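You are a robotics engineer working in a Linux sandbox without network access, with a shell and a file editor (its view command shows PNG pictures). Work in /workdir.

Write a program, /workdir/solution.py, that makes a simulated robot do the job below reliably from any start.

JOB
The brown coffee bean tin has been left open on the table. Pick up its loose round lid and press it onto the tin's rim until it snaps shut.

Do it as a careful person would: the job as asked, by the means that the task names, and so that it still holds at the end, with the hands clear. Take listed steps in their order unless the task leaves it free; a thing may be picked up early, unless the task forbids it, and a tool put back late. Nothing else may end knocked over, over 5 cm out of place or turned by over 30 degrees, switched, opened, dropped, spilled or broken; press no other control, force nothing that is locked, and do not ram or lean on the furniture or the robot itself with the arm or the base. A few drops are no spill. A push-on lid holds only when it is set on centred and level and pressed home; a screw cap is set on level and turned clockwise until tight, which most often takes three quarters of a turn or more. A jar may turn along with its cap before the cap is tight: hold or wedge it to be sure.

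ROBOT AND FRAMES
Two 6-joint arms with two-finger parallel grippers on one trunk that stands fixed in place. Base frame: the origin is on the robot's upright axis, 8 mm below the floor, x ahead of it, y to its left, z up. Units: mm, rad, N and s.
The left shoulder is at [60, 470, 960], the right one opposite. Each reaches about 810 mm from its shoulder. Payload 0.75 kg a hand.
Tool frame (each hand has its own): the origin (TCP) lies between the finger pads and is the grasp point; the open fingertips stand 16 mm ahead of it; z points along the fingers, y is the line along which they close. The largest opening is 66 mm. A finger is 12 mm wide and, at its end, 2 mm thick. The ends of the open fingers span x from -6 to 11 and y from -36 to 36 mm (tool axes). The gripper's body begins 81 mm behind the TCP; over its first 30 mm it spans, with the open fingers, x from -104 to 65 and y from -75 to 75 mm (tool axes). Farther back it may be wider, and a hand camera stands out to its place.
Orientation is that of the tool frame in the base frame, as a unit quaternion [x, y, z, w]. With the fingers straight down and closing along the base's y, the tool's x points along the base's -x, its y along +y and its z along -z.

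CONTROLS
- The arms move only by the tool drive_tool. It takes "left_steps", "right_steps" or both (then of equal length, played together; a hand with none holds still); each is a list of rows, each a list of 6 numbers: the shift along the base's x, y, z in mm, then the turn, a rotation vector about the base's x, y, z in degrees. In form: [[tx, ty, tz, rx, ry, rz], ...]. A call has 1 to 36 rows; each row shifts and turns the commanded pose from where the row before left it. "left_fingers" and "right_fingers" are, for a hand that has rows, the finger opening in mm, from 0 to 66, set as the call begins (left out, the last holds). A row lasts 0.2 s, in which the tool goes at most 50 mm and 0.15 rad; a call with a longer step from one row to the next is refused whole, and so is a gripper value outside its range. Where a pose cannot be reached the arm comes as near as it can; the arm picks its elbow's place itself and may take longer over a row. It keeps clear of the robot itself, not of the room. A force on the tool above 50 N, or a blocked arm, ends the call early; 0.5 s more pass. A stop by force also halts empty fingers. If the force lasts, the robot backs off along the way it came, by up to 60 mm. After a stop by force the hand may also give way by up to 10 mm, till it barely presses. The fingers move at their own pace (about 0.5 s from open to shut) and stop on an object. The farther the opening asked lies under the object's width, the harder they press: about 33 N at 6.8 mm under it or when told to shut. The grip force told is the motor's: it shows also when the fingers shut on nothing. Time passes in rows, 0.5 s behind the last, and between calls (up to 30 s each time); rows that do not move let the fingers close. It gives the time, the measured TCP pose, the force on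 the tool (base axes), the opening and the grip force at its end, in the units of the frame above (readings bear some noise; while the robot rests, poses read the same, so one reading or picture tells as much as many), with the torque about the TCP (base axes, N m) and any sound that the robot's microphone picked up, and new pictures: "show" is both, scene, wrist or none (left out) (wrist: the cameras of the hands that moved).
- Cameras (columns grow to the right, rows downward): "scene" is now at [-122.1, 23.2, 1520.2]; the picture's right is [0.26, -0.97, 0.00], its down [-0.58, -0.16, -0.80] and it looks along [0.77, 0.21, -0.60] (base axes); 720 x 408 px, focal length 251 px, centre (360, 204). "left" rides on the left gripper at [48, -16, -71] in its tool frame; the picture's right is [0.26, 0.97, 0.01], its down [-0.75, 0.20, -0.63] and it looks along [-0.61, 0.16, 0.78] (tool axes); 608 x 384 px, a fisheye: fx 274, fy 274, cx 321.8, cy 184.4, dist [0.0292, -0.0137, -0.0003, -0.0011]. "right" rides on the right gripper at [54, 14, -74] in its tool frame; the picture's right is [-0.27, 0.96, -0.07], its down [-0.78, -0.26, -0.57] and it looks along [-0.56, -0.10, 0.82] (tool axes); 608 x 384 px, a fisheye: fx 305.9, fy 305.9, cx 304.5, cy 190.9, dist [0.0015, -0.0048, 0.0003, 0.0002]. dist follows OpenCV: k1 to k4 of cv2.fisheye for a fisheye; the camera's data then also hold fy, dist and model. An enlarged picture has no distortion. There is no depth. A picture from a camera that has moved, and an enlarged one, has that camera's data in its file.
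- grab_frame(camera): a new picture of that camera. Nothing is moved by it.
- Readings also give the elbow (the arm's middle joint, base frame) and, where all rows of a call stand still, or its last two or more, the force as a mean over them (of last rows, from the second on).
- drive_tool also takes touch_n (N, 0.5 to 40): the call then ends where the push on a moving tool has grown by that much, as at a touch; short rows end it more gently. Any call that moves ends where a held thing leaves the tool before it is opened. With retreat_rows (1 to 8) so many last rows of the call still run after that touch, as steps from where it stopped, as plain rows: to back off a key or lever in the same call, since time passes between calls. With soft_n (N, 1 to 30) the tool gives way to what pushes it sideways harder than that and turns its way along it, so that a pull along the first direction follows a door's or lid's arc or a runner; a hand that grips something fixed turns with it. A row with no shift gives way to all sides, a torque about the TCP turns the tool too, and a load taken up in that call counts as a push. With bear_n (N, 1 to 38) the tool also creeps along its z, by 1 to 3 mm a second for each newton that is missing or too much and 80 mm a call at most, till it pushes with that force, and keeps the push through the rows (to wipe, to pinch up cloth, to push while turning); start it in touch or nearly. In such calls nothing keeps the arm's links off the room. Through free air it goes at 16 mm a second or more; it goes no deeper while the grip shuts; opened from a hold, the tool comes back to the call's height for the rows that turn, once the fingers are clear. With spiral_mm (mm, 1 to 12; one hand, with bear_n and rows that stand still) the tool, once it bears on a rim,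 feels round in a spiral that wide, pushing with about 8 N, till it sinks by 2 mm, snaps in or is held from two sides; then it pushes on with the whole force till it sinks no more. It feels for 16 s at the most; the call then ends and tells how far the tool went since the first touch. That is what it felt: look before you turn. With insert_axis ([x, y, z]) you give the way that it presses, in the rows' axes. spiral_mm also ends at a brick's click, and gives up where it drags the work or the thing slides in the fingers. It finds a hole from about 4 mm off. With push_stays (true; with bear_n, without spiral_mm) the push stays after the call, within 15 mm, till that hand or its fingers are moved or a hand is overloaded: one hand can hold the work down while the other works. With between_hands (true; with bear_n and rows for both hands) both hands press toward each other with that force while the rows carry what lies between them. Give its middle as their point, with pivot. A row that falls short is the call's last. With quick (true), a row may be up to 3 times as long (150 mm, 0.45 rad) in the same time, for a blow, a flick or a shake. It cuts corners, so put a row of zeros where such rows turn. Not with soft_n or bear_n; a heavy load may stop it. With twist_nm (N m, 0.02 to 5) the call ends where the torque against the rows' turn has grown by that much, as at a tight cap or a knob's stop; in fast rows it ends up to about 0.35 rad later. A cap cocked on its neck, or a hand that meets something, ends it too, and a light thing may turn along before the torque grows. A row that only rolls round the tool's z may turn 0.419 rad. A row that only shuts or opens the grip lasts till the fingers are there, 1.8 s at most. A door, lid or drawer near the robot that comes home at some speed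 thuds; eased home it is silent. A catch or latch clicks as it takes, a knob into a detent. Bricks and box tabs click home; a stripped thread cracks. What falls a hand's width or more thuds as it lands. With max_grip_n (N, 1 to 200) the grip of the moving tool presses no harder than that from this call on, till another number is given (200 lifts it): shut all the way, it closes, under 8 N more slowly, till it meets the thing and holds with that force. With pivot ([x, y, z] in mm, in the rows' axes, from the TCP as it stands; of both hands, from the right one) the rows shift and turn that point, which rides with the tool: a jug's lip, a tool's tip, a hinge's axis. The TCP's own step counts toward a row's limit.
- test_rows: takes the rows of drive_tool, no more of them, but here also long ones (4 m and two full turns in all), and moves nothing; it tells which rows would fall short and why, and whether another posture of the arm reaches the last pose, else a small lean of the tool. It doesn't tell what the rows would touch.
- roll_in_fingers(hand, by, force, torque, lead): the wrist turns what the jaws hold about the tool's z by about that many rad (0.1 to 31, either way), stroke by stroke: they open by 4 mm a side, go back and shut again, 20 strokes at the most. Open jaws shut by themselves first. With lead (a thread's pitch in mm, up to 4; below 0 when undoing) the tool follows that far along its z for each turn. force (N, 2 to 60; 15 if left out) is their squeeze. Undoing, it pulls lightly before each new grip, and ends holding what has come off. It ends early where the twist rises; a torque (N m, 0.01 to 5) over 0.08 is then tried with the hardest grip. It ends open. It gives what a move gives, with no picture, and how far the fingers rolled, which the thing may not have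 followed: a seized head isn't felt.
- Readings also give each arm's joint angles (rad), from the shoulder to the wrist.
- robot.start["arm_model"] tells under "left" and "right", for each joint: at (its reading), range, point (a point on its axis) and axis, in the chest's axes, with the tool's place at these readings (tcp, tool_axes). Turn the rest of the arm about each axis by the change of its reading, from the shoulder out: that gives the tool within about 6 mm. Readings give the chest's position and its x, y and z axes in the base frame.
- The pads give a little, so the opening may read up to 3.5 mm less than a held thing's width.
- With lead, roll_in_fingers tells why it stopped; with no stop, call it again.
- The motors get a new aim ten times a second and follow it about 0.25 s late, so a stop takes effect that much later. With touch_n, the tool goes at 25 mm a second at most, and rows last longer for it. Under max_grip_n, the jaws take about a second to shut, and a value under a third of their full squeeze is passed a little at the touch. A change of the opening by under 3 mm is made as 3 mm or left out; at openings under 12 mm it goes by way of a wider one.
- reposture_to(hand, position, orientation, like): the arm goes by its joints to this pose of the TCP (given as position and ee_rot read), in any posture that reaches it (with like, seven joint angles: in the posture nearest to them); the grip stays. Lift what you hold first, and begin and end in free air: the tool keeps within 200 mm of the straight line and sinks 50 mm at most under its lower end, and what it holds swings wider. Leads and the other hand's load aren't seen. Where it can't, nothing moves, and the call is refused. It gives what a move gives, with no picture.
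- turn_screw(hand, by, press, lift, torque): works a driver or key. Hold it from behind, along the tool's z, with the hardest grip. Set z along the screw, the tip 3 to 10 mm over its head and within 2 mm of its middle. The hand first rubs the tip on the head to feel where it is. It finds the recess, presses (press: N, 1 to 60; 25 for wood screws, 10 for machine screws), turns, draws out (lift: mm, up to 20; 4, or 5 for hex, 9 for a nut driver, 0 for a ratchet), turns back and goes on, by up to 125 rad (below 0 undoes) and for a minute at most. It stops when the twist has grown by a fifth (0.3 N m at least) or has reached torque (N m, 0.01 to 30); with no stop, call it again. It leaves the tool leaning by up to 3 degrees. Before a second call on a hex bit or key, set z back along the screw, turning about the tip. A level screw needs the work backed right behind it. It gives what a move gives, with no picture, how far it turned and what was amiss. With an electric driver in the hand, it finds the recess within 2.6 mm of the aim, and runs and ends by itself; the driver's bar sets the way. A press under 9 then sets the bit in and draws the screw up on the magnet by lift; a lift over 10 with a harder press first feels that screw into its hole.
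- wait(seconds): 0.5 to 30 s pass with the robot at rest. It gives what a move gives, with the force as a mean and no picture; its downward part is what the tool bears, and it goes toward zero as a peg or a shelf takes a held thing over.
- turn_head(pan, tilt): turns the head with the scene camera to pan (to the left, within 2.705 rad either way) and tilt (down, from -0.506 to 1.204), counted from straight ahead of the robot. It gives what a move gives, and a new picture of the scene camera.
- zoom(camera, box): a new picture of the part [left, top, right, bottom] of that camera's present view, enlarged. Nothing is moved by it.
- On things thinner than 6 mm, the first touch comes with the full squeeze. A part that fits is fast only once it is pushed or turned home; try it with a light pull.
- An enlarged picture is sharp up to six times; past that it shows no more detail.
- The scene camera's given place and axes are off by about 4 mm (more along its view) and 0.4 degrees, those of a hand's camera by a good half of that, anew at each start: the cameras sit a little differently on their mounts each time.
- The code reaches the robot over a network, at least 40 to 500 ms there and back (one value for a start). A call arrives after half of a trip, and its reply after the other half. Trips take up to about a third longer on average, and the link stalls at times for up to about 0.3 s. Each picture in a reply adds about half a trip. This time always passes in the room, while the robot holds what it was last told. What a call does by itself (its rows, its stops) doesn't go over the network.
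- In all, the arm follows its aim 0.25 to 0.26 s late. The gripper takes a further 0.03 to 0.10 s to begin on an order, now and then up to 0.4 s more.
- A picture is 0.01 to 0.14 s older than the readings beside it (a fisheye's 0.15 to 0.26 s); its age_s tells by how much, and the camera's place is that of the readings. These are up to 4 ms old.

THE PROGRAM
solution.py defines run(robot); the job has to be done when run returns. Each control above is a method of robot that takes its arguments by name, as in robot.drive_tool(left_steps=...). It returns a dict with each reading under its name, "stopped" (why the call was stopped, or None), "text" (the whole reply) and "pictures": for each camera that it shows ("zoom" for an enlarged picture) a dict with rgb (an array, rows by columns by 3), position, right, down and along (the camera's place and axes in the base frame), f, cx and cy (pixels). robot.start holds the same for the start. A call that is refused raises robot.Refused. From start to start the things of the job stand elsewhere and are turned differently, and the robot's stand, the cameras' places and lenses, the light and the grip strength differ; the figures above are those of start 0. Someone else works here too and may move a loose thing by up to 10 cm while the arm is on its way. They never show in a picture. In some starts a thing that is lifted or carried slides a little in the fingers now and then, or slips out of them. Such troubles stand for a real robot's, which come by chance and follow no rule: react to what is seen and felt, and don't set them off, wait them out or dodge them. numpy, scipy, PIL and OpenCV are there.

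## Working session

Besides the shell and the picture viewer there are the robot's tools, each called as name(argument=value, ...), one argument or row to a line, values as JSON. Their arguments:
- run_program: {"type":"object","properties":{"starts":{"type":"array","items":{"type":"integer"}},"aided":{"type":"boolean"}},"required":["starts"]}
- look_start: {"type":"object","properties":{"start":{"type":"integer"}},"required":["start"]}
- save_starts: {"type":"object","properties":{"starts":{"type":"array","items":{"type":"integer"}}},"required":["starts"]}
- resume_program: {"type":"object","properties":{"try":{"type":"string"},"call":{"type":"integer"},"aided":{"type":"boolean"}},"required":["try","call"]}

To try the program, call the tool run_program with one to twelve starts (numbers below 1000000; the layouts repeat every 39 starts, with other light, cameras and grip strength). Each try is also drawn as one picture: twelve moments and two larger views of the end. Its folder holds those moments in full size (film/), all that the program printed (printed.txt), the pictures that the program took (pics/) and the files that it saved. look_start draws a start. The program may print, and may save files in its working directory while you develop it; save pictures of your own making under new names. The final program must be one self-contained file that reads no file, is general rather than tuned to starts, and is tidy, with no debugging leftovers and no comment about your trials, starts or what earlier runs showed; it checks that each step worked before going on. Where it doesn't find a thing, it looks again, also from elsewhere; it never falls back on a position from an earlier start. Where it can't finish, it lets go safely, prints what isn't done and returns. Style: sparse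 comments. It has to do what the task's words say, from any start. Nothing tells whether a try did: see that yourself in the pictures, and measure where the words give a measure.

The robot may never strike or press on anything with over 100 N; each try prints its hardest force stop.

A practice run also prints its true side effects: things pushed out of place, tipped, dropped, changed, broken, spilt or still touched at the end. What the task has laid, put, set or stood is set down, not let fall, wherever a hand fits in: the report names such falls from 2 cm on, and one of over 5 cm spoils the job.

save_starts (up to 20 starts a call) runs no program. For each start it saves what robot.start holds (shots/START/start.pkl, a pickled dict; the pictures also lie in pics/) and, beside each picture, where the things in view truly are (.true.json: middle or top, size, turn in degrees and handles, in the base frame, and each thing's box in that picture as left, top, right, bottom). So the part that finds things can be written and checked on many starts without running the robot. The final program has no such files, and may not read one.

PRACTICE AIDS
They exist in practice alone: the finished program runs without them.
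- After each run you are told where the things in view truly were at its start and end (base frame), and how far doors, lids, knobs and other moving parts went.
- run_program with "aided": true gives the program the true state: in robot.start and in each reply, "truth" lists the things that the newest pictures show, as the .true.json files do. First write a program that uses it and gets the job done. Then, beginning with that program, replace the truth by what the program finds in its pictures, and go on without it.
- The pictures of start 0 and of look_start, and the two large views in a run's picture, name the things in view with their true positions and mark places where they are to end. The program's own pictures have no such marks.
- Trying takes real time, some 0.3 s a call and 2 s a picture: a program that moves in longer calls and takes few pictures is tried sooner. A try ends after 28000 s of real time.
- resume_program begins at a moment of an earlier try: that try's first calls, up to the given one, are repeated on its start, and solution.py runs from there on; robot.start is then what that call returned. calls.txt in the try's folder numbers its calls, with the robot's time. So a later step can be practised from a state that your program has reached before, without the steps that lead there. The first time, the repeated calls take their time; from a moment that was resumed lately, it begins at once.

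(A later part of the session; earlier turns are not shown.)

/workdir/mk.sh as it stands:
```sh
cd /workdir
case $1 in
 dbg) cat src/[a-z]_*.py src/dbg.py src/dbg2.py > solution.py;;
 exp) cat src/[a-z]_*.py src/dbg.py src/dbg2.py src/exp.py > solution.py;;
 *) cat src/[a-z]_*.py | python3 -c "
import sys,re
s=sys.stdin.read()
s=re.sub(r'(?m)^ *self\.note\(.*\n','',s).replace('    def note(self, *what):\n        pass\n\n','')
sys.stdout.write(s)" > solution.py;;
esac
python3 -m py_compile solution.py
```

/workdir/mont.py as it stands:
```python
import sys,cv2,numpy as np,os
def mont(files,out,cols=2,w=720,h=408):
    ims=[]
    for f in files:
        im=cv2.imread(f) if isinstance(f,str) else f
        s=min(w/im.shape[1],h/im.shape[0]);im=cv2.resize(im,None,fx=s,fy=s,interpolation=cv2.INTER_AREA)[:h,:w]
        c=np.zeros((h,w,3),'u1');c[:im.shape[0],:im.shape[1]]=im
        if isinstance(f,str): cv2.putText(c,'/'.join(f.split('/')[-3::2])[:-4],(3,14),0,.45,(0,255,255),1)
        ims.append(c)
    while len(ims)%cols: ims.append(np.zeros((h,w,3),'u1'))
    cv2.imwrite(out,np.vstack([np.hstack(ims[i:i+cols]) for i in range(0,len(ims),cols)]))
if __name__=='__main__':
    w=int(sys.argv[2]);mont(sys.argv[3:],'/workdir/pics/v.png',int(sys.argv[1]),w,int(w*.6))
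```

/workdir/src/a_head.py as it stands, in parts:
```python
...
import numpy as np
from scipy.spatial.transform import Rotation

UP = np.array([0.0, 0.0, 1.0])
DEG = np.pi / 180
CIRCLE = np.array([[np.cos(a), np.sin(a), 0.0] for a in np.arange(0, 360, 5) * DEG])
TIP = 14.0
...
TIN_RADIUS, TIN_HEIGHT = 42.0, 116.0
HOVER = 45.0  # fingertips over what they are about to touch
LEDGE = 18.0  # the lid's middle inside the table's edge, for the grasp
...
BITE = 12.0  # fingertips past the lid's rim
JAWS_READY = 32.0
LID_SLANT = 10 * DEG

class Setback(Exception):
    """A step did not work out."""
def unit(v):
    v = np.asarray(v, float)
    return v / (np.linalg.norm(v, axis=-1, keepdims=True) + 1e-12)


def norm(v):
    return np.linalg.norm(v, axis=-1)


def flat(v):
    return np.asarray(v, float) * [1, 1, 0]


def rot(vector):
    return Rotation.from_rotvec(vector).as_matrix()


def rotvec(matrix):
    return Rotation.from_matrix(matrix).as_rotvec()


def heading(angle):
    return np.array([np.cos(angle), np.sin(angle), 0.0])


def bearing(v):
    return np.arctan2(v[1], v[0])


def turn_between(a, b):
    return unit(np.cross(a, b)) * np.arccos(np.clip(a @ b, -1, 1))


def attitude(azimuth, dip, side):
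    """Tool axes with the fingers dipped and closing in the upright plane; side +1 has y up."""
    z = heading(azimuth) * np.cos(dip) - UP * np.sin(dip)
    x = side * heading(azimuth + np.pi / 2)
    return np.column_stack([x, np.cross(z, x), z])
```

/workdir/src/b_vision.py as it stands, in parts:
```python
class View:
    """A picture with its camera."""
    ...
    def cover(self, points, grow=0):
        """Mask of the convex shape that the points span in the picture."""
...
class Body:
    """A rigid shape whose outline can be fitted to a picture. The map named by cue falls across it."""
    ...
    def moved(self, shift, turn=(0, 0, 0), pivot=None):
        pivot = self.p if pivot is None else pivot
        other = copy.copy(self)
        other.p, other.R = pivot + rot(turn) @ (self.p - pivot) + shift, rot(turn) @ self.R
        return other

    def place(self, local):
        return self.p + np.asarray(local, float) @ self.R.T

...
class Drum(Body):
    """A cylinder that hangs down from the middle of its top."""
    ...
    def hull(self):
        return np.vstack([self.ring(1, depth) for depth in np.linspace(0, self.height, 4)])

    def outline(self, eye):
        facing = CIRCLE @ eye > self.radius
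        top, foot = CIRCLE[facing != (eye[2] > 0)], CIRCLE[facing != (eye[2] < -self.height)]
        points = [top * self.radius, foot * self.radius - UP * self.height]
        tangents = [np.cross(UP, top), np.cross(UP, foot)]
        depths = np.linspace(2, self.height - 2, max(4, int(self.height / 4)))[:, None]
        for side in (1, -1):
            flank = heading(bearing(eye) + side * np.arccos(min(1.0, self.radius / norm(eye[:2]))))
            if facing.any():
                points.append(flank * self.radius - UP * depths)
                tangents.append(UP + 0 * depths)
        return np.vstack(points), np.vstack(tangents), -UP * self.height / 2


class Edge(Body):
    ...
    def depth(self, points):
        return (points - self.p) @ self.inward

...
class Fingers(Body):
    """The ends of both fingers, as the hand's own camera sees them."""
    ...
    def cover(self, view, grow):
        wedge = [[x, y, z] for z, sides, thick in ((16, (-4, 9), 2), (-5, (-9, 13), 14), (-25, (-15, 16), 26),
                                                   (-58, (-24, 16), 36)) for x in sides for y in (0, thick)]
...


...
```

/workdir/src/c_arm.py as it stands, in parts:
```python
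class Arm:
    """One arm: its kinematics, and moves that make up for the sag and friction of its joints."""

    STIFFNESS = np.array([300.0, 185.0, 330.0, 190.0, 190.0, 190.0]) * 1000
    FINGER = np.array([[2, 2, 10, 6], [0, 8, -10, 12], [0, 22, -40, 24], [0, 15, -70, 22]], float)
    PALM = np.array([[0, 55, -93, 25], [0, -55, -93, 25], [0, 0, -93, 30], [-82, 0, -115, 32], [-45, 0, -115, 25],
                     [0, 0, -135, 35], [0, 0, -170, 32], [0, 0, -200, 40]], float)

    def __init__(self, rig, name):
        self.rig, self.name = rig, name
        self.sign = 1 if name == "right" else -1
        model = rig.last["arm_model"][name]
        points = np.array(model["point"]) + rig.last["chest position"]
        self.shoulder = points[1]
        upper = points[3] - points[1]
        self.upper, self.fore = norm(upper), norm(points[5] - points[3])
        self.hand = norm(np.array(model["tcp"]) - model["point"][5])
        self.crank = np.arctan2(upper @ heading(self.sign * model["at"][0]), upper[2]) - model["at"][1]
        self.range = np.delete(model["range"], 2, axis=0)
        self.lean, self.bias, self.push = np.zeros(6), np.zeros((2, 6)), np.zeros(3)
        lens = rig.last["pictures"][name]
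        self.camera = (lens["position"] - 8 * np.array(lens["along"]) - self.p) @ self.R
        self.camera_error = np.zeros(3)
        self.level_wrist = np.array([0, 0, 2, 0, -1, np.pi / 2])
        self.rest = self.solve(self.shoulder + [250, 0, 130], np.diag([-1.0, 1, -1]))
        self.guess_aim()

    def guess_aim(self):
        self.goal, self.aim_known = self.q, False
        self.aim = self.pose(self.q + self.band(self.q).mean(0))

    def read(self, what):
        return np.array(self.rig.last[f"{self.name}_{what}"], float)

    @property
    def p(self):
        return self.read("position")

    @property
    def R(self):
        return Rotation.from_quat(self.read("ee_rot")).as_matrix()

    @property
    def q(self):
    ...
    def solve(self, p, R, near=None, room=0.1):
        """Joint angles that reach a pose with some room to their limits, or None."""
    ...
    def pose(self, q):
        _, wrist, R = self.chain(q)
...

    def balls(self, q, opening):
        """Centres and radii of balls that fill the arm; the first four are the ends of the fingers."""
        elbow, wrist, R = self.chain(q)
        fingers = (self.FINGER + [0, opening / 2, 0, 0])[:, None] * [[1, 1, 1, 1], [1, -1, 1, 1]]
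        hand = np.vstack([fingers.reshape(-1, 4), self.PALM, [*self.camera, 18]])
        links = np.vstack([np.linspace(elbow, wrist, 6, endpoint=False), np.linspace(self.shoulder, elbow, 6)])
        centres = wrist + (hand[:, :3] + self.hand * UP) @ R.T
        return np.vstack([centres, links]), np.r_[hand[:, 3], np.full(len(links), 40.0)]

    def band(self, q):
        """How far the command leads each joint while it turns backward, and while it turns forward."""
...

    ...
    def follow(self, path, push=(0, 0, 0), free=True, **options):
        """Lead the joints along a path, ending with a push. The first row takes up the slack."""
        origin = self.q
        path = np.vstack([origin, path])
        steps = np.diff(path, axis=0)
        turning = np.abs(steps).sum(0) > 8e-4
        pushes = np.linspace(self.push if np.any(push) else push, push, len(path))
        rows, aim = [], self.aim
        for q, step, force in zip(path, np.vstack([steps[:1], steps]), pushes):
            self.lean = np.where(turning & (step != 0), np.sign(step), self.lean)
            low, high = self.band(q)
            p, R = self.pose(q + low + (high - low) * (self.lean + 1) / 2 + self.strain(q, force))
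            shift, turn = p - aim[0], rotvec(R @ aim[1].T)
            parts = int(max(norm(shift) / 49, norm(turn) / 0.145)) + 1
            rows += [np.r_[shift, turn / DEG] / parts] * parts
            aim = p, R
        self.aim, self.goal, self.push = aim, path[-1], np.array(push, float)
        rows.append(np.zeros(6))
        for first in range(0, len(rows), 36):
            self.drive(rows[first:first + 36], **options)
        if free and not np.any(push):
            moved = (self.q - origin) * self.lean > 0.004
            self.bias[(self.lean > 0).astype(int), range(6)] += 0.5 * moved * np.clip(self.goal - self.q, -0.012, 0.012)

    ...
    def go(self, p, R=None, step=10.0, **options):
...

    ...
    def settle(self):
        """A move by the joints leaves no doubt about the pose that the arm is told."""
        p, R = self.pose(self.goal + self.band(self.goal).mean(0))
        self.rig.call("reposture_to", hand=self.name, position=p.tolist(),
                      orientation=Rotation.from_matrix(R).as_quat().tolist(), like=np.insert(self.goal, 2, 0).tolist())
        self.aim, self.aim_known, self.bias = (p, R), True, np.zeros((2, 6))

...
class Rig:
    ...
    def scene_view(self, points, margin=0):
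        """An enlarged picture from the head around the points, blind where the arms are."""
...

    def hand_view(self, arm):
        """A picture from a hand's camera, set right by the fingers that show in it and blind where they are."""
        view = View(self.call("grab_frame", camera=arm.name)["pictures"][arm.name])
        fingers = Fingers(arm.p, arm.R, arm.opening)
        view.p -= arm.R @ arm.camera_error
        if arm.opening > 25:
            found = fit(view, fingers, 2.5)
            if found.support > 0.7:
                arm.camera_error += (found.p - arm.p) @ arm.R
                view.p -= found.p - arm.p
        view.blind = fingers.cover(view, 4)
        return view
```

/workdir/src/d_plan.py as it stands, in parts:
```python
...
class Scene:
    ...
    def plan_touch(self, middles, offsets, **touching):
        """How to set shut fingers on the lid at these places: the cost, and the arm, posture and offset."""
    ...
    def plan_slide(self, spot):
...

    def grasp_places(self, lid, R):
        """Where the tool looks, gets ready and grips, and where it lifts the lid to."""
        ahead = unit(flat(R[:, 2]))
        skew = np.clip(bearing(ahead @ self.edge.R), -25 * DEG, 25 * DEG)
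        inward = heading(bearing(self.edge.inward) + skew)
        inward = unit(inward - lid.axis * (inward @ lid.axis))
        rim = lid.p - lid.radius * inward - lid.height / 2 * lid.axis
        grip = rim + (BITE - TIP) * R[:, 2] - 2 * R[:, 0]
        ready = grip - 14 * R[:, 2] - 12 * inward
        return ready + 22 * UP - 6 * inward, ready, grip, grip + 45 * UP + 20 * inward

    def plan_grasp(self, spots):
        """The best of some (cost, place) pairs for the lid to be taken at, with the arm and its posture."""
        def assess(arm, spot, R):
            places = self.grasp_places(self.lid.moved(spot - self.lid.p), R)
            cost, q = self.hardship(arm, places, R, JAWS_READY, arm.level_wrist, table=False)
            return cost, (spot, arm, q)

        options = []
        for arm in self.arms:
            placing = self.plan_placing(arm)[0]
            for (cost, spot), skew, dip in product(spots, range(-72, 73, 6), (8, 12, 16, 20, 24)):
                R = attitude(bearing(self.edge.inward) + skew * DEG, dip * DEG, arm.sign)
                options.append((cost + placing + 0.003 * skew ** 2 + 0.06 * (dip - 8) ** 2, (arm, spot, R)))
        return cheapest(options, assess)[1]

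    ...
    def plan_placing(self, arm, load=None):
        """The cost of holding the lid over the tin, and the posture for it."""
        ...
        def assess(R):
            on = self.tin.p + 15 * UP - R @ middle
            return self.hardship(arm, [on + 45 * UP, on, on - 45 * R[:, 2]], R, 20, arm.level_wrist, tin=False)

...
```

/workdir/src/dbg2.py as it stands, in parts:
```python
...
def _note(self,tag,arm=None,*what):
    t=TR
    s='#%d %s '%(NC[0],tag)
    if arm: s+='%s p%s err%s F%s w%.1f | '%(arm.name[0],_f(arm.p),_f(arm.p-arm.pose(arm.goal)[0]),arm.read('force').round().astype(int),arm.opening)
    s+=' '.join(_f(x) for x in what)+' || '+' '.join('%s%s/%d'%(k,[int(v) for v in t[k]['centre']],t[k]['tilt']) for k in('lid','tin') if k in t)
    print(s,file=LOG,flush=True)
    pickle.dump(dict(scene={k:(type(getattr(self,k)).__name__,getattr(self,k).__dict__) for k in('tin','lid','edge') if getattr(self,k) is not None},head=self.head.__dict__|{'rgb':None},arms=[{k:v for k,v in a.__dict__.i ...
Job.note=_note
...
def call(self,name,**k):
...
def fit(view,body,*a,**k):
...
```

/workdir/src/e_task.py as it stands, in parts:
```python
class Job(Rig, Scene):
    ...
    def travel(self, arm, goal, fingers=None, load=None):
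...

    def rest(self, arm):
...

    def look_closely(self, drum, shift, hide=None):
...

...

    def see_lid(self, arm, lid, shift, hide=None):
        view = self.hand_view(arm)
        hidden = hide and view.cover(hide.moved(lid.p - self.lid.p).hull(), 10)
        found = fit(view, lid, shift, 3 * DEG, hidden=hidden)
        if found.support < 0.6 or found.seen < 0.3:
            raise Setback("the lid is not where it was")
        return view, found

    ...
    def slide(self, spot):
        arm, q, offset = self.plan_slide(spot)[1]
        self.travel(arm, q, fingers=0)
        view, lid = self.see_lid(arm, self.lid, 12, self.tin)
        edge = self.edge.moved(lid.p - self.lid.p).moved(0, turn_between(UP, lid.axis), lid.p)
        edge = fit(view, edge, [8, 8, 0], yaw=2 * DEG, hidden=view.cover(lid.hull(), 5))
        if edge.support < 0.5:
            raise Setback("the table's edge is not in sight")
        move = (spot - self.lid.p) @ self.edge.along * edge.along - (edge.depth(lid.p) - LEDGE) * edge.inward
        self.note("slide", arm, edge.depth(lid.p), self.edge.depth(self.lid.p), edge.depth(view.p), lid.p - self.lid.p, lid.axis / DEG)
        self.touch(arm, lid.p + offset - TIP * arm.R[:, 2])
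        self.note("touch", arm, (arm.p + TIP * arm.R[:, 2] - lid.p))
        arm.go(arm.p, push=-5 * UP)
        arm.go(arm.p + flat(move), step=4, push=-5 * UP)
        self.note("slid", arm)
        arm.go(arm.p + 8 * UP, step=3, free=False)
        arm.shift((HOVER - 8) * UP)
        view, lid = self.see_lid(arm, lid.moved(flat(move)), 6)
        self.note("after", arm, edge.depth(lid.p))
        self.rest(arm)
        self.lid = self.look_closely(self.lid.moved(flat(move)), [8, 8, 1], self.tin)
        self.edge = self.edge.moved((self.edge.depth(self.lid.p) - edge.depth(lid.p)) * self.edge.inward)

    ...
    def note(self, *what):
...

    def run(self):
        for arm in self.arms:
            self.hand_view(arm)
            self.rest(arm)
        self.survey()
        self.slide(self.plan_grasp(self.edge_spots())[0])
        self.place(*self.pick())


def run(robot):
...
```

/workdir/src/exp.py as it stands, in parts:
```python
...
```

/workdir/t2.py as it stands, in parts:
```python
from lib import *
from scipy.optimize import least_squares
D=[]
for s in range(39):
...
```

View /workdir/pics/v.png

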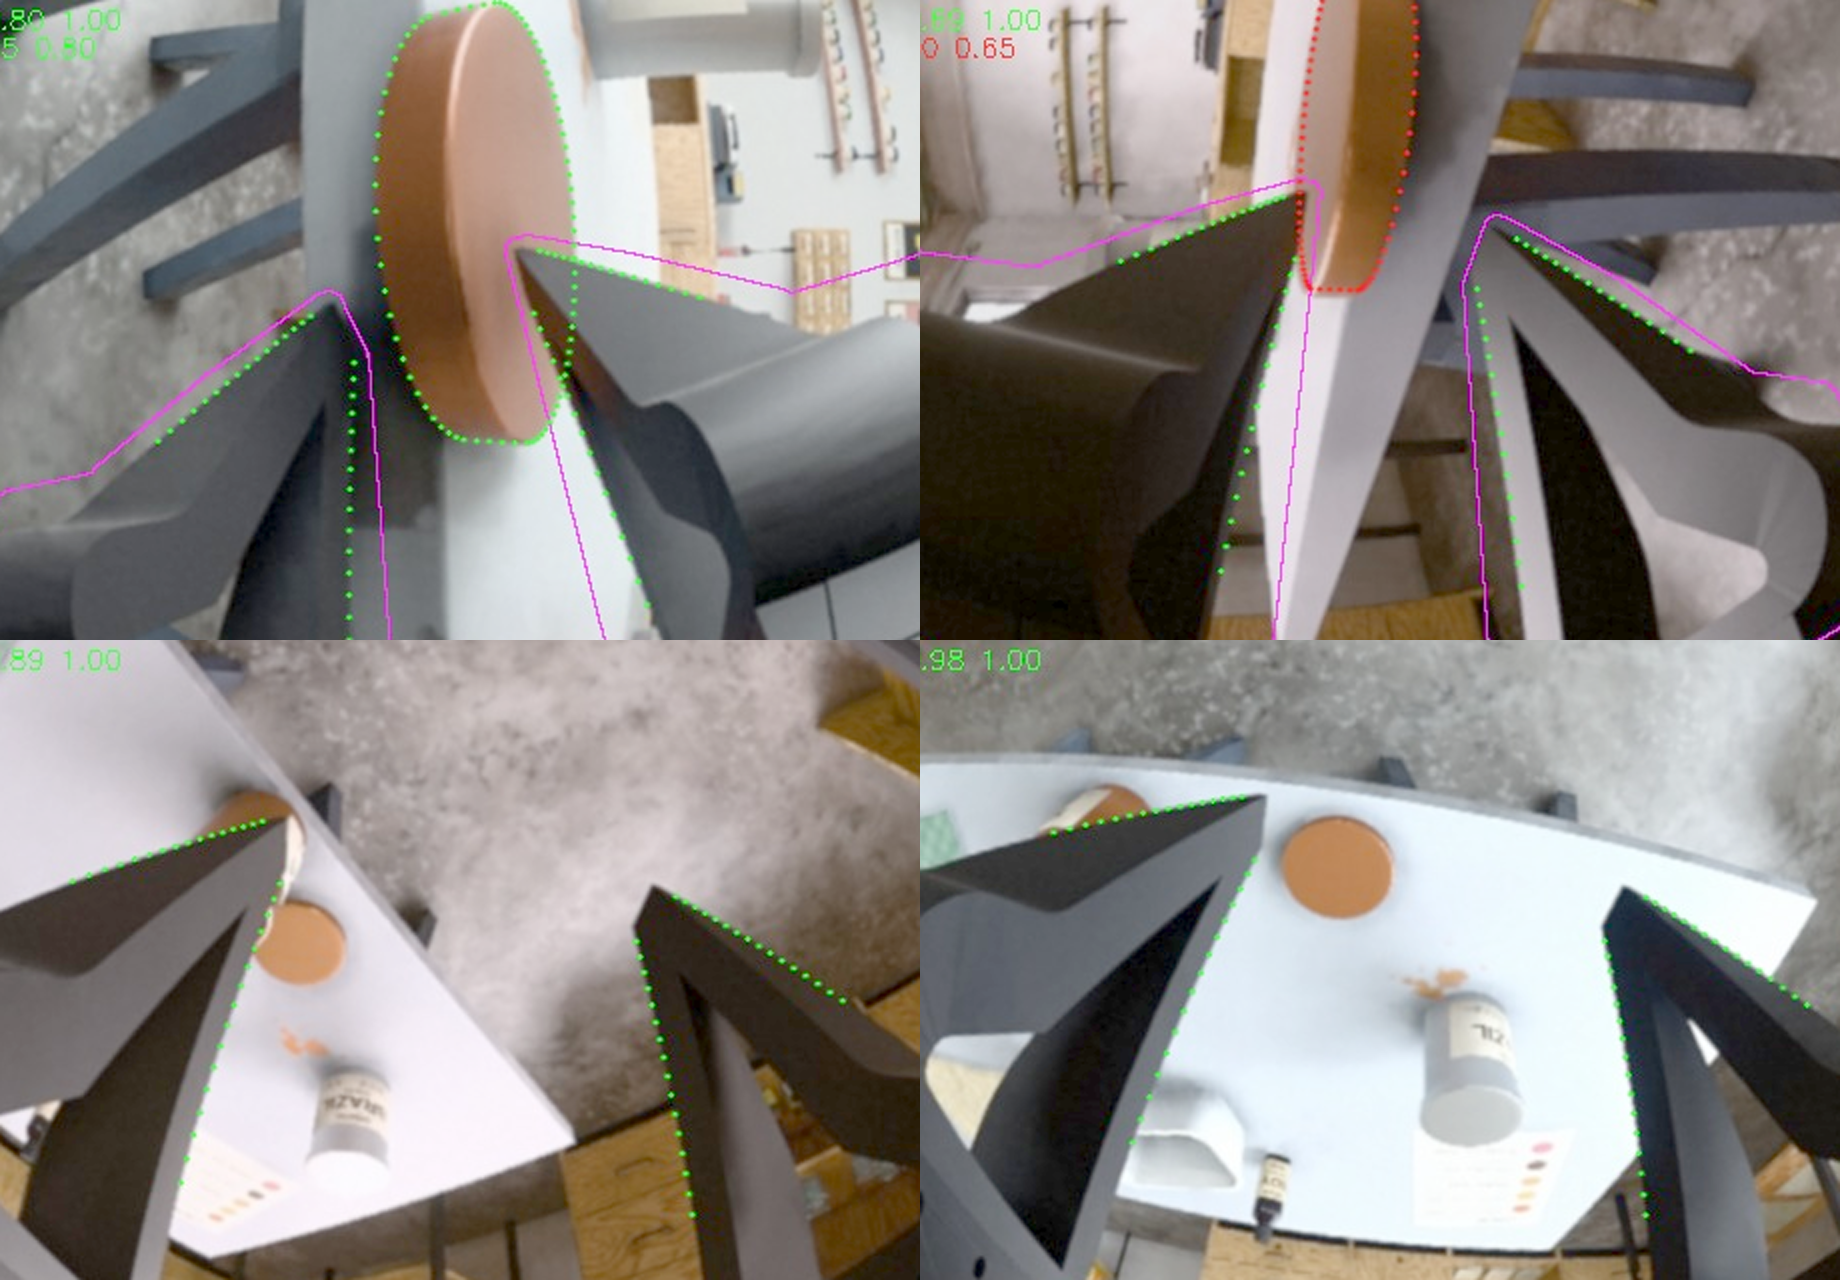

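```bash
cd /workdir && python3 - <<'E'
def sub(f,*pairs):
    s=open(f).read()
    for a,b in pairs:
        assert s.count(a)==1,(f,a,s.count(a))
        s=s.replace(a,b)
    open(f,'w').write(s)
def between(f,a,b,new):
    s=open(f).read();i=s.index(a);j=s.index(b,i) if b else len(s)
    open(f,'w').write(s[:i]+new+s[j:])
import inspect
open('ed.py','w').write('''def sub(f,*pairs):
    s=open(f).read()
    for a,b in pairs:
        assert s.count(a)==1,(f,a,s.count(a))
        s=s.replace(a,b)
    open(f,'w').write(s)
def between(f,a,b,new):
    s=open(f).read();i=s.index(a);j=s.index(b,i) if b else len(s)
    open(f,'w').write(s[:i]+new+s[j:])
A,B,C,D,T=['/workdir/src/'+x+'.py' for x in('a_head','b_vision','c_arm','d_plan','e_task')]
''')
from ed import *
sub(A,("from scipy.spatial","from scipy.optimize import least_squares\nfrom scipy.spatial"),("HOVER = 45.0","HOVER = 85.0"),("LID_SLANT = 10","LID_SLANT = 13"))
between(C,"        self.lean, self.bias, self.push =","    @property\n    def opening",'''        self.zero, self.lean, self.bias, self.push = np.zeros(6), np.zeros(6), np.zeros((2, 6)), np.zeros(3)
        self.rest = self.solve(self.shoulder + [250, 0, 130], np.diag([-1.0, 1, -1]))
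        self.lens_support = -1.0
        self.mount_camera(View(rig.last["pictures"][name]))
        self.guess_aim()

    def mount_camera(self, view):
        """The camera's pose on the hand, set right by the open fingers that show in its picture."""
        p, R = self.read_pose()
        fingers = fit(view, Fingers(p, R, self.opening), 2.5)
        if fingers.support > self.lens_support:
            self.lens_support = fingers.support
            self.lens = Body((view.p - (fingers.p if fingers.support > 0.5 else p)) @ R, R.T @ view.R)

    def guess_aim(self):
        self.goal, self.aim_known = self.q, False
        self.aim = self.pose(self.q - self.zero + self.band(self.q).mean(0))

    def calibrate(self, seen, known):
        """Shift the joints' zeros till a thing that the hand's camera saw is about where it is known to be."""
        q, p, R = self.q, self.p, self.R

        def carried(change):
            new_p, new_R = self.pose(q + change)
            return seen.moved(new_p - p, rotvec(new_R @ R.T), p)

        def miss(change):
            body = carried(change)
            return np.r_[(body.p - known.p) / 3, (body.axis - known.axis) / DEG, change / self.ZERO_ERROR]

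        change = least_squares(miss, np.zeros(6)).x
        self.zero, self.goal = self.zero + change, self.goal + change
        return carried(change)

    def read(self, what):
        return np.array(self.rig.last[f"{self.name}_{what}"], float)

    def read_pose(self):
        return self.read("position"), Rotation.from_quat(self.read("ee_rot")).as_matrix()

    @property
    def q(self):
        rounded = np.delete(self.read("joint angles"), 2)
        exact = self.solve(*self.read_pose(), rounded, room=-0.1)
        return self.zero + (rounded if exact is None or norm(exact - rounded) > 0.05 else exact)

    @property
    def p(self):
        return self.pose(self.q)[0]

    @property
    def R(self):
        return self.pose(self.q)[1]

''')
sub(C,("[*self.camera, 18]","[*self.lens.place(-8 * UP), 18]"),
 ("    FINGER = np","    ZERO_ERROR = np.array([0.7, 0.7, 0.7, 2.5, 2.5, 2.5]) * DEG\n    LEVEL_WRIST = np.array([0, 0, 2, 0, -1, np.pi / 2])\n    FINGER = np"),
 ("self.pose(q + low + (high","self.pose(q - self.zero + low + (high"),
 ("self.pose(self.goal + self.band","self.pose(self.goal - self.zero + self.band"))
between(C,"    def hand_view",None,'''    def hand_view(self, arm):
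        """A picture from a hand's camera, blind where the fingers are."""
        view = View(self.call("grab_frame", camera=arm.name)["pictures"][arm.name])
        view.p, view.R = arm.p + arm.R @ arm.lens.p, arm.R @ arm.lens.R
        view.blind = Fingers(arm.p, arm.R, arm.opening).cover(view, 4)
        return view
''')
sub(B,("        top, foot = CIRCLE[facing != (eye[2] > 0)], CIRCLE","        # Seen at a grazing angle, the top mirrors the room and only the side keeps its colour.\n        top, foot = CIRCLE[facing != (eye[2] > 0.17 * norm(eye))], CIRCLE"),
 ("    def place(self, local):",'''    def held_at(self, p, R):
        """This body, given in a tool's frame, with the tool at a pose."""
        return self.moved(p, rotvec(R), np.zeros(3))

    def place(self, local):'''))
s=open(D).read().replace("arm.level_wrist","arm.LEVEL_WRIST");open(D,'w').write(s)
between(D,"    def grasp_places","    def plan_grasp",'''    def grasp_places(self, lid, R):
        """Where the tool looks from afar and from near, gets ready, slips over the rim, grips, and lifts to."""
        skew = np.clip(bearing(R[:, 2] @ self.edge.R), -25 * DEG, 25 * DEG)
        inward = heading(bearing(self.edge.inward) + skew)
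        around = lid.p - lid.radius * inward - lid.height / 2 * UP + (BITE - TIP) * R[:, 2] - 2 * R[:, 0]
        ready = around - 12 * unit(flat(R[:, 2])) - 12 * inward
        # The lower finger raises the near side till the lid lies along the fingers.
        slant = np.arctan(R[:, 1] @ inward / R[2, 1]) - 2 * DEG
        grip = around + 2 * lid.radius * (np.sin(slant) * UP + (1 - np.cos(slant)) * inward) + 6 * slant * inward
        return ready + 50 * UP - 10 * inward, ready + 25 * UP, ready, around, grip, grip + 30 * UP + 25 * inward

''')
sub(D,("[on + 45 * UP, on,","[on + 55 * UP, on,"))
between(T,"    def see_lid","    def note",'''    def see_lid(self, arm, lid, shift):
        view = self.hand_view(arm)
        found = fit(view, lid, shift, 3 * DEG, hidden=view.cover(self.tin.hull(), 10))
        if found.support < 0.6 or found.seen < 0.3:
            raise Setback("the lid is not where it was")
        return view, found

    def touch(self, arm, p):
        """Let the fingertips down on what lies at about p, till they bear on it lightly."""
        arm.go(p + 9 * UP, step=6)
        while arm.p[2] > p[2] - 14:
            before = arm.p[2]
            arm.go(np.r_[p[:2], before - 1], step=0.6, push=-3 * UP)
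            if before - arm.p[2] < 1:
                return
        raise Setback("the fingers met nothing")

    def slide(self, spot):
        arm, q, offset = self.plan_slide(spot)[1]
        R = arm.pose(q)[1]
        offset = offset - TIP * R[:, 2]
        self.travel(arm, q, fingers=0)
        lid = arm.calibrate(self.see_lid(arm, self.lid, 14)[1], self.lid)
        self.note("high", arm, lid.p - self.lid.p, lid.axis / DEG, arm.zero / DEG)
        arm.go(lid.p + offset + 40 * UP, R)
        view, lid = self.see_lid(arm, lid, 4)
        edge = self.edge.moved(lid.p - self.lid.p).moved(0, turn_between(UP, lid.axis), lid.p)
        edge = fit(view, edge, [8, 8, 0], yaw=2 * DEG, hidden=view.cover(lid.hull(), 5))
        if edge.support < 0.5:
            raise Setback("the table's edge is not in sight")
        move = flat(spot - self.lid.p) - (edge.depth(lid.p) - self.edge.depth(self.lid.p)) * self.edge.inward
        self.note("slide", arm, edge.depth(lid.p), self.edge.depth(self.lid.p), edge.depth(view.p), lid.p - self.lid.p, lid.axis / DEG)
        self.touch(arm, lid.p + offset)
        self.note("touch", arm, arm.p - offset - lid.p)
        end = arm.p + move
        arm.go(arm.p, push=-5 * UP)
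        arm.go(end, step=4, push=2 * unit(move) - 5 * UP)
        self.note("slid", arm)
        arm.go(arm.p + 8 * UP, step=3, free=False)
        arm.shift(32 * UP)
        view, lid = self.see_lid(arm, lid.moved(move), 6)
        self.note("after", arm, edge.depth(lid.p))
        self.rest(arm)
        self.lid = self.look_closely(self.lid.moved(move), [8, 8, 1], self.tin)
        self.edge = self.edge.moved((self.edge.depth(self.lid.p) - edge.depth(lid.p)) * self.edge.inward)

    def pick(self):
        _, arm, q = self.plan_grasp([(0, self.lid.p)])
        R = arm.pose(q)[1]
        self.travel(arm, q, fingers=JAWS_READY)
        lid = arm.calibrate(self.see_lid(arm, self.lid, 14)[1], self.lid)
        self.note("far", arm, lid.p - self.lid.p, lid.axis / DEG, arm.zero / DEG)
        arm.go(self.grasp_places(lid, R)[1], R)
        lid = arm.calibrate(self.see_lid(arm, lid, 4)[1], self.lid)
        self.note("near", arm, lid.p - self.lid.p, lid.axis / DEG, arm.zero / DEG)
        ready, around, grip, lifted = self.grasp_places(lid, R)[2:]
        arm.go(ready, R, step=6)
        arm.go(around, step=5)
        arm.go(grip, step=5)
        arm.grip(0, 3)
        self.hand_view(arm)
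        self.note("gripped", arm)
        arm.go(lifted, step=6)
        if arm.opening < 6:
            raise Setback("the lid slipped out")
        side = np.sign(R[2, 1])
        level = attitude(bearing(R[:, 2]), 0, side)
        load = Drum(flat(lid.p - around) @ level + [0, side * 6, 0], lid.radius, lid.height, level.T)
        self.note("guess", arm, load.p)
        return arm, self.see_load(arm, self.hand_view(arm), load)

    def see_load(self, arm, view, load, hidden=None):
        lid = fit(view, load.held_at(arm.p, arm.R), [5, 5, 3], 3 * DEG, hidden=hidden)
        load = lid.moved(-arm.p, rotvec(arm.R.T), arm.p)
        self.note("load", arm, load.p, load.axis / DEG, lid.support)
        return load

    def hook_pose(self, arm, load, tin, beyond, height, slant=LID_SLANT):
        """The tool's pose that has the lid's low, far side so far beyond its seat and above the rim."""
        far = unit(flat(arm.R @ (load.p - [2, 0, TIP - BITE])))
        axis = np.cos(slant) * UP + np.sin(slant) * far
        R = rot(turn_between(arm.R @ load.axis, axis)) @ arm.R
        low = R @ load.p + load.radius * (np.cos(slant) * far - np.sin(slant) * UP) - load.height * axis
        return tin.p + (load.radius + beyond) * far + height * UP - low, R

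    def place(self, arm, load):
        self.travel(arm, self.plan_placing(arm, load)[1], load=load)
        tin = self.tin
        for shift, height in ((14, 18), (3, 8)):
            view = self.hand_view(arm)
            tin = fit(view, tin, shift, 3 * DEG, hidden=view.cover(load.held_at(arm.p, arm.R).hull(), 8))
            load = self.see_load(arm, view, load, view.cover(tin.hull(), 4))
            self.note("tin", arm, tin.p - self.tin.p, tin.axis / DEG, tin.support)
            tin = arm.calibrate(tin, self.tin)
            arm.go(*self.hook_pose(arm, load, tin, 7, height), step=6)
        for beyond, height, slant in ((7, -5, 13), (-3, -5, 13), (-3, -7, 11)):
            arm.go(*self.hook_pose(arm, load, tin, beyond, height, slant * DEG), step=2, free=False)
            self.hand_view(arm)
            self.note("hook", arm)
        arm.grip(18)
        self.hand_view(arm)
        self.note("open", arm)
        arm.shift(-30 * unit(flat(arm.R[:, 2])), step=4)
        self.hand_view(arm)
        self.note("back", arm)

    def press(self):
        arm, q, _ = self.plan_touch([self.tin.p + 8 * UP], [0 * UP], tin=False)[1]
        R = arm.pose(q)[1]
        for other in self.arms:
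            if other is not arm:
                self.rest(other)
        self.travel(arm, q, fingers=0)
        self.scene_view(self.tin.hull(), 8)
        known = self.lid.moved(self.tin.p + 5 * UP - self.lid.p)
        lid = fit(self.hand_view(arm), known, 12, 4 * DEG)
        self.note("top", arm, lid.p - known.p, lid.axis / DEG, lid.support)
        arm.go(lid.p - TIP * R[:, 2] + 35 * UP, R)
        lid = fit(self.hand_view(arm), lid, 4, 4 * DEG)
        self.note("top", arm, lid.p - known.p, lid.axis / DEG, lid.support)
        p = lid.p - TIP * R[:, 2] - 2 * R[:, 0]
        self.touch(arm, p)
        for force in (6, 9, 12, 15, 18, 22, 26):
            arm.go(np.r_[p[:2], arm.p[2]], push=-force * UP)
            if any("snap" in sound for sound in self.sounds):
                break
        self.note("pressed", arm, force, arm.p - p)
        for share in (0.6, 0.2):
            arm.go(np.r_[p[:2], arm.p[2]], push=-share * force * UP)
        arm.go(arm.p + 10 * UP, step=3, free=False)
        self.rest(arm)
        self.scene_view(self.tin.hull(), 8)
        self.note("end")

''')
sub(T,("            self.hand_view(arm)\n            self.rest(arm)","            self.rest(arm)"),("        self.place(*self.pick())\n","        self.place(*self.pick())\n        self.press()\n"))
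s=open('src/dbg2.py').read()
s='\n'.join(l for l in s.split('\n') if 'pickle.dump' not in l);open('src/dbg2.py','w').write(s)
E
sh mk.sh dbg
```

```text
(no output)
```

run_program(
  starts=[0,4,15],
  aided=true,
)

```text
start 0: the program ran to its end; ended at 117 s after 68 calls; force stops 0; side effects: kenya tin/cap is still touched; picture: runs/019_start0/film.png
truly, at the start (base frame, mm): kenya bean tin middle [528.0, -124.0, 786.0], turned -10.0 degrees; lid middle [517.0, 74.0, 734.0], turned -26.0 degrees; lid middle [656.0, 231.0, 841.0], turned -133.0 degrees; brazil bean tin middle [656.0, 231.0, 786.0], turned -133.0 degrees
truly, at the end (base frame, mm): kenya bean tin middle [519.0, -152.0, 786.0], turned -32.0 degrees; lid middle [326.0, -476.0, 1053.0], turned -12.0 degrees

start 4: the program ran to its end; ended at 108 s after 68 calls; force stops 0; side effects: none; picture: runs/019_start4/film.png
truly, at the start (base frame, mm): kenya bean tin middle [442.0, -218.0, 777.0], turned 72.0 degrees; lid middle [433.0, -19.0, 725.0], turned -92.0 degrees; table wiping cloth middle [554.0, -503.0, 720.0], its own corners [[425.0, -410.0, 720.0], [458.0, -626.0, 720.0], [676.0, -593.0, 720.0], [643.0, -378.0, 720.0]], 100% lying open; lid middle [628.0, 216.0, 832.0], turned -69.0 degrees
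truly, at the end (base frame, mm): kenya bean tin middle [441.0, -218.0, 777.0], turned 72.0 degrees; lid middle [449.0, -225.0, 838.0], turned -109.0 degrees; table wiping cloth middle [554.0, -503.0, 720.0], its own corners [[425.0, -410.0, 720.0], [458.0, -626.0, 720.0], [676.0, -593.0, 720.0], [643.0, -378.0, 720.0]], 100% lying open

start 15: the program crashed; ended at 103 s after 60 calls; force stops 0; side effects: kenya tin tipped; kenya tin was pushed out of place; kenya tin/cap is still touched; picture: runs/019_start15/film.png
truly, at the start (base frame, mm): kenya bean tin middle [455.0, 48.0, 780.0], turned 138.0 degrees; lid middle [557.0, 87.0, 728.0], turned -167.0 degrees; table wiping cloth middle [252.0, -316.0, 722.0], its own corners [[239.0, -157.0, 723.0], [96.0, -322.0, 723.0], [262.0, -467.0, 723.0], [405.0, -302.0, 723.0]], 100% lying open
truly, at the end (base frame, mm): kenya bean tin middle [657.0, 668.0, 42.0], turned 53.0 degrees; lid middle [425.0, 73.0, 760.0], turned -127.0 degrees; lid middle [760.0, 155.0, 835.0], turned -92.0 degrees; brazil bean tin middle [760.0, 155.0, 780.0], turned -92.0 degrees; lid middle [557.0, -489.0, 806.0], turned -105.0 degrees; table wiping cloth middle [252.0, -316.0, 722.0], its own corners [[239.0, -157.0, 723.0], [96.0, -322.0, 723.0], [262.0, -467.0, 723.0], [405.0, -302.0, 723.0]], 100% lying open; onion jar middle [557.0, -489.0, 766.0], turned -105.0 degrees; spray bottle trigger middle [700.0, -593.0, 947.0], turned to -0.0 degrees (shut 0.0, open 20.0)
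truly, parts that move: spray bottle trigger turns from 0 (shut) to 20 (open) degrees: -0 at the start, -0 to -0 on the way, -0 at the end
Traceback (most recent call last):
  File "solution.py", line 1003, in run
    Job(robot).run()
    ~~~~~~~~~~~~~~^^
  File "solution.py", line 999, in run
    self.press()
    ~~~~~~~~~~^^
  File "solution.py", line 977, in press
    self.touch(arm, p)
    ~~~~~~~~~~^^^^^^^^
  File "solution.py", line 871, in touch
    raise Setback("the fingers met nothing")
<run_path>.Setback: the fingers met nothing
```

```bash
cd /workdir; tail -n 40 runs/019_*/log.txt | sed 's/ p\[[^]]*\]//'
```

```text
==> runs/019_start0/log.txt <==
#9 high l err[-3.1 -3.3 0.5] F[-19  17   2] w0.0 | [1.1 -0.7 0.5] [0.8 -0.5 57.3] [0.1 0.1 0.2 -0.2 -0.9 -0.3] || lid[517, 74, 734]/0 tin[528, -124, 786]/0
#11 slide l err[-1.5 -1.7 0.4] F[ 2 -2  5] w0.0 | 62.33 66.75 78.75 [1.4 -0.8 1.3] [1.8 0.0 57.3] || lid[517, 74, 734]/0 tin[528, -124, 786]/0
#14 touch l err[1.4 0.4 0.7] F[-15  12  10] w0.0 | [1.4 0.4 3.3] || lid[518, 73, 734]/0 tin[528, -124, 786]/0
#16 slid l err[1.9 2.4 0.4] F[ 19 -16  -3] w0.0 |  || lid[481, 47, 734]/0 tin[528, -124, 786]/0
#19 after l err[2.5 -1.5 5.8] F[ 18 -18  -7] w0.0 | 23.98 || lid[480, 47, 734]/0 tin[528, -124, 786]/0
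#23 far r err[-2.1 -0.5 -0.4] F[ -5 -11   9] w32.0 | [-1.1 -1.6 1.6] [0.5 -0.1 57.3] [0.1 0.5 -0.2 -2.5 1.3 -1.7] || lid[480, 47, 734]/0 tin[528, -124, 786]/0
#25 near r err[-0.1 -0.8 -1.3] F[ -7 -13  10] w32.0 | [-0.9 -0.9 1.1] [0.3 0.2 57.3] [-0.0 0.8 -0.3 -3.2 1.3 -1.6] || lid[480, 47, 734]/0 tin[528, -124, 786]/0
#30 gripped r err[2.3 0.1 5.2] F[  8  14 -11] w9.5 |  || lid[485, 49, 749]/21 tin[528, -124, 786]/0
#31 guess r err[-1.0 0.4 -1.1] F[-3 -4 -9] w8.5 | [2.0 6.0 47.4] || lid[498, 60, 766]/33 tin[528, -124, 786]/0
#32 load r err[-1.0 0.4 -1.1] F[-3 -4 -9] w8.5 | [2.7 1.7 45.1] [4.9 56.7 6.6] 0.62 || lid[498, 60, 766]/33 tin[528, -124, 786]/0
#34 load r err[0.3 -0.3 0.1] F[4 2 7] w8.5 | [2.4 -1.1 50.8] [5.5 56.3 9.3] 0.86 || lid[526, -125, 906]/25 tin[528, -124, 786]/0
#34 tin r err[0.3 -0.3 0.1] F[4 2 7] w8.5 | [0.0 -3.1 -4.2] [0.7 1.4 57.3] 0.89 || lid[526, -125, 906]/25 tin[528, -124, 786]/0
#36 load r err[-0.9 -0.7 -1.9] F[-10  -6   9] w8.5 | [2.0 -2.8 52.5] [4.2 56.2 10.4] 0.83 || lid[531, -122, 872]/18 tin[528, -124, 786]/0
#36 tin r err[-0.9 -0.7 -1.9] F[-10  -6   9] w8.5 | [-2.9 -0.3 0.9] [-0.2 -0.9 57.3] 0.92 || lid[531, -122, 872]/18 tin[528, -124, 786]/0
#39 hook r err[1.2 -0.4 5.0] F[-8 -7 11] w8.5 |  || lid[530, -124, 860]/14 tin[529, -123, 786]/1
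#41 hook r err[2.6 1.0 5.8] F[ 11   6 -10] w8.5 |  || lid[523, -129, 861]/15 tin[525, -126, 786]/0
#43 hook r err[1.6 0.6 5.1] F[-7 -4 11] w8.5 |  || lid[522, -130, 858]/11 tin[524, -126, 786]/0
#45 open r err[0.8 -0.4 -1.1] F[-5 -5  8] w18.4 |  || lid[521, -130, 853]/4 tin[524, -126, 786]/0
#47 back r err[2.0 0.9 -0.9] F[  9   8 -14] w18.4 |  || lid[502, -142, 852]/5 tin[524, -126, 786]/0
#51 top r err[1.0 1.1 0.6] F[-23 -16  -6] w9.9 | [20.1 -24.0 -28.2] [3.5 -1.2 57.2] 0.85 || lid[526, -96, 907]/109 tin[540, -140, 786]/0
#53 top r err[0.3 2.2 -0.3] F[5 5 6] w8.8 | [18.8 -17.0 -26.3] [3.4 -2.7 57.1] 0.17 || lid[553, -108, 841]/129 tin[516, -151, 786]/0
#63 pressed r err[1.4 1.3 -0.6] F[-23 -16  32] w8.8 | 26 [1.4 1.3 22.0] || lid[552, -101, 830]/128 tin[511, -156, 786]/1
#68 end  || lid[326, -476, 1053]/111 tin[519, -152, 786]/0

==> runs/019_start15/log.txt <==
#9 high l err[-1.9 -1.8 1.1] F[-21  16   2] w0.0 | [-0.6 0.6 -0.5] [-0.3 0.4 57.3] [0.1 -0.2 -0.2 -0.3 -0.4 -0.1] || lid[557, 87, 728]/0 tin[455, 48, 780]/0
#11 slide l err[-0.6 0.1 -1.0] F[ 2 -1  5] w0.0 | 83.51 83.83 86.81 [-1.8 0.4 -0.2] [-0.7 0.3 57.3] || lid[557, 87, 728]/0 tin[455, 48, 780]/0
#14 touch l err[1.3 1.3 1.1] F[-19  14  10] w0.0 | [1.3 1.3 5.7] || lid[557, 86, 728]/0 tin[455, 48, 780]/0
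#16 slid l err[-0.1 -0.7 -0.3] F[11 -8 -4] w0.0 |  || lid[533, 149, 728]/0 tin[455, 48, 780]/0
#19 after l err[-0.4 1.1 -0.3] F[ 1 -1 -8] w0.0 | 20.41 || lid[532, 150, 728]/0 tin[455, 48, 780]/0
#23 far l err[0.9 -0.2 0.5] F[ 6 -1  4] w32.0 | [-1.8 0.3 0.4] [-0.1 0.3 57.3] [-0.3 -0.3 -0.6 2.9 1.5 -1.3] || lid[532, 150, 728]/0 tin[455, 48, 780]/0
#25 near l err[-4.1 1.3 -2.4] F[-8  3 10] w32.0 | [-0.5 0.4 0.4] [0.1 -0.1 57.3] [-0.3 -0.3 -0.8 3.1 1.7 -1.3] || lid[532, 150, 728]/0 tin[455, 48, 780]/0
#30 gripped l err[2.2 -1.1 5.1] F[  8  -3 -11] w9.6 |  || lid[535, 147, 737]/12 tin[455, 48, 780]/0
#31 guess l err[-0.6 -0.5 -0.4] F[-6  4 -8] w8.3 | [2.0 -6.0 47.5] || lid[546, 133, 752]/26 tin[455, 48, 780]/0
#32 load l err[-0.6 -0.5 -0.4] F[-6  4 -8] w8.3 | [5.2 -3.0 45.5] [5.9 -56.8 5.1] 0.59 || lid[546, 133, 752]/26 tin[455, 48, 780]/0
#34 load l err[0.7 0.5 -1.1] F[ 11  -9 -10] w8.3 | [5.1 0.3 46.7] [5.4 -56.3 9.4] 0.81 || lid[457, 53, 893]/27 tin[455, 48, 780]/0
#34 tin l err[0.7 0.5 -1.1] F[ 11  -9 -10] w8.3 | [-5.6 -0.5 0.9] [1.0 0.0 57.3] 0.81 || lid[457, 53, 893]/27 tin[455, 48, 780]/0
#36 load l err[-0.3 -0.1 0.1] F[-6  8  8] w8.3 | [4.4 2.9 47.2] [3.1 -56.0 11.5] 0.91 || lid[458, 41, 868]/18 tin[455, 48, 780]/0
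#36 tin l err[-0.3 -0.1 0.1] F[-6  8  8] w8.3 | [-1.4 3.5 1.1] [-0.7 0.7 57.3] 0.96 || lid[458, 41, 868]/18 tin[455, 48, 780]/0
#39 hook l err[0.3 -0.1 -0.4] F[-6  6  9] w8.3 |  || lid[457, 43, 847]/15 tin[455, 48, 780]/0
#41 hook l err[0.8 -1.2 2.1] F[  8  -9 -13] w8.3 |  || lid[452, 50, 850]/15 tin[451, 52, 780]/0
#43 hook l err[0.7 -1.1 1.8] F[-7  5  8] w8.3 |  || lid[451, 51, 845]/13 tin[450, 52, 780]/0
#45 open l err[0.6 -1.2 1.0] F[-6  5  9] w18.2 |  || lid[452, 50, 842]/11 tin[451, 51, 780]/0
#47 back l err[0.5 -1.1 2.5] F[  6  -7 -13] w18.2 |  || lid[435, 69, 844]/13 tin[434, 70, 780]/0
#48 ['heard: thud, thud']
#50 top l err[-0.5 -3.9 0.6] F[-17  20  -5] w9.0 | [-28.4 22.3 -23.9] [1.0 2.1 57.2] 0.18 || lid[452, 56, 895]/110 tin[657, 668, 42]/91
#52 top l err[-0.1 -2.3 1.5] F[ 16 -16  -4] w9.0 | [-23.5 9.3 -27.9] [0.1 5.9 57.0] 0.09 || lid[422, 81, 819]/110 tin[657, 668, 42]/91

==> runs/019_start4/log.txt <==
#9 high r err[-1.3 -0.2 0.1] F[-15 -18   2] w0.0 | [-3.2 -4.5 1.3] [-1.3 -2.5 57.2] [0.2 0.9 -0.2 -2.5 -1.0 -0.3] || lid[433, -19, 725]/0 tin[442, -218, 777]/0
#11 slide r err[-1.1 -0.4 -0.9] F[2 4 5] w0.0 | 67.65 69.49 99.50 [-2.6 -7.1 0.4] [1.3 -3.8 57.2] || lid[433, -19, 725]/0 tin[442, -218, 777]/0
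#14 touch r err[0.4 1.7 0.4] F[ 8 12 10] w0.0 | [0.4 1.7 4.1] || lid[434, -19, 725]/0 tin[442, -218, 777]/0
#16 slid r err[1.8 -0.2 0.6] F[14 16 -3] w0.0 |  || lid[392, 2, 725]/0 tin[442, -218, 777]/0
#19 after r err[1.0 -0.2 -0.5] F[13 20 -8] w0.0 | 24.93 || lid[391, 3, 725]/0 tin[442, -218, 777]/0
#23 far r err[0.9 -1.4 1.0] F[-4 -8 10] w31.8 | [-3.6 -6.7 2.9] [-0.3 -0.9 57.3] [0.7 1.3 -1.8 -5.6 1.8 -1.2] || lid[391, 3, 725]/0 tin[442, -218, 777]/0
#25 near r err[0.2 -0.7 -0.5] F[-5 -6 10] w31.8 | [-2.5 -3.7 1.8] [-0.1 -0.2 57.3] [0.7 1.4 -2.8 -5.8 3.2 -1.4] || lid[391, 3, 725]/0 tin[442, -218, 777]/0
#30 gripped r err[0.8 1.5 4.9] F[  6  10 -11] w11.1 |  || lid[396, 7, 742]/22 tin[442, -218, 777]/0
#31 guess r err[0.8 0.6 1.4] F[ -4  -3 -10] w10.7 | [-24.1 6.0 39.1] || lid[416, 18, 766]/25 tin[442, -218, 777]/0
#32 load r err[0.8 0.6 1.4] F[ -4  -3 -10] w10.7 | [-22.0 2.9 37.3] [1.2 57.3 0.0] 0.18 || lid[416, 18, 766]/25 tin[442, -218, 777]/0
#34 load r err[-0.4 0.0 0.6] F[  9   8 -12] w10.7 | [-21.7 1.2 36.2] [2.4 57.2 0.1] 0.17 || lid[444, -214, 896]/16 tin[442, -218, 777]/0
#34 tin r err[-0.4 0.0 0.6] F[  9   8 -12] w10.7 | [-0.5 -3.5 3.7] [0.3 -0.0 57.3] 0.93 || lid[444, -214, 896]/16 tin[442, -218, 777]/0
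#36 load r err[0.0 -0.0 1.6] F[-8 -3  9] w10.7 | [-21.7 1.5 36.4] [1.5 57.3 -0.2] 0.18 || lid[456, -216, 874]/17 tin[442, -218, 777]/0
#36 tin r err[0.0 -0.0 1.6] F[-8 -3  9] w10.7 | [-2.1 -0.8 -0.1] [0.6 0.6 57.3] 0.91 || lid[456, -216, 874]/17 tin[442, -218, 777]/0
#39 hook r err[-0.7 -0.3 -0.0] F[-6 -4 10] w10.7 |  || lid[456, -216, 849]/17 tin[442, -218, 777]/0
#41 hook r err[0.6 -1.1 1.0] F[  7   4 -15] w10.7 |  || lid[447, -217, 850]/17 tin[442, -218, 777]/0
#43 hook r err[0.3 -1.5 -0.5] F[-4 -6 10] w10.7 |  || lid[446, -218, 846]/15 tin[442, -218, 777]/0
#45 open r err[0.3 -1.4 -0.3] F[-2 -4 11] w17.8 |  || lid[447, -218, 843]/17 tin[442, -218, 777]/0
#47 back r err[0.1 -0.9 2.5] F[  6   3 -14] w17.8 |  || lid[448, -224, 838]/11 tin[442, -218, 777]/0
#51 top r err[1.1 1.3 -1.4] F[-12  -8  -3] w0.0 | [9.5 -22.7 10.4] [1.7 -1.6 57.2] 0.91 || lid[448, -224, 838]/11 tin[442, -218, 777]/0
#53 top r err[1.1 0.9 -1.4] F[2 2 7] w0.0 | [10.7 -22.0 8.0] [8.2 -5.5 56.4] 0.92 || lid[448, -224, 838]/11 tin[442, -218, 777]/0
#63 pressed r err[0.4 -0.2 0.1] F[10  4 25] w0.0 | 26 [0.4 -0.2 2.8] || lid[449, -225, 837]/10 tin[441, -218, 777]/0
#68 end  || lid[449, -225, 838]/11 tin[441, -218, 777]/0
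```

```bash
cd /workdir && ls runs/019_start15/pics/*left.png | tr '\n' ' '; python3 mont.py 3 608 runs/019_start0/fit0{32,36}.jpg runs/019_start4/fit0{32,36}.jpg runs/019_start15/fit0{32,36}.jpg $(ls runs/019_start15/pics/*left.png | tail -5 | head -3) runs/019_start4/fit0{51,53}.jpg $(ls runs/019_start4/pics/*right.png | tail -3 | head -1)
```

```text
runs/019_start15/pics/000_left.png runs/019_start15/pics/011_left.png runs/019_start15/pics/013_left.png runs/019_start15/pics/023_left.png runs/019_start15/pics/029_left.png runs/019_start15/pics/031_left.png runs/019_start15/pics/037_left.png runs/019_start15/pics/040_left.png runs/019_start15/pics/042_left.png runs/019_start15/pics/045_left.png runs/019_start15/pics/048_left.png runs/019_start15/pics/051_left.png runs/019_start15/pics/053_left.png runs/019_start15/pics/055_left.png runs/019_start15/pics/058_left.png runs/019_start15/pics/062_left.png runs/019_start15/pics/064_left.png 
```

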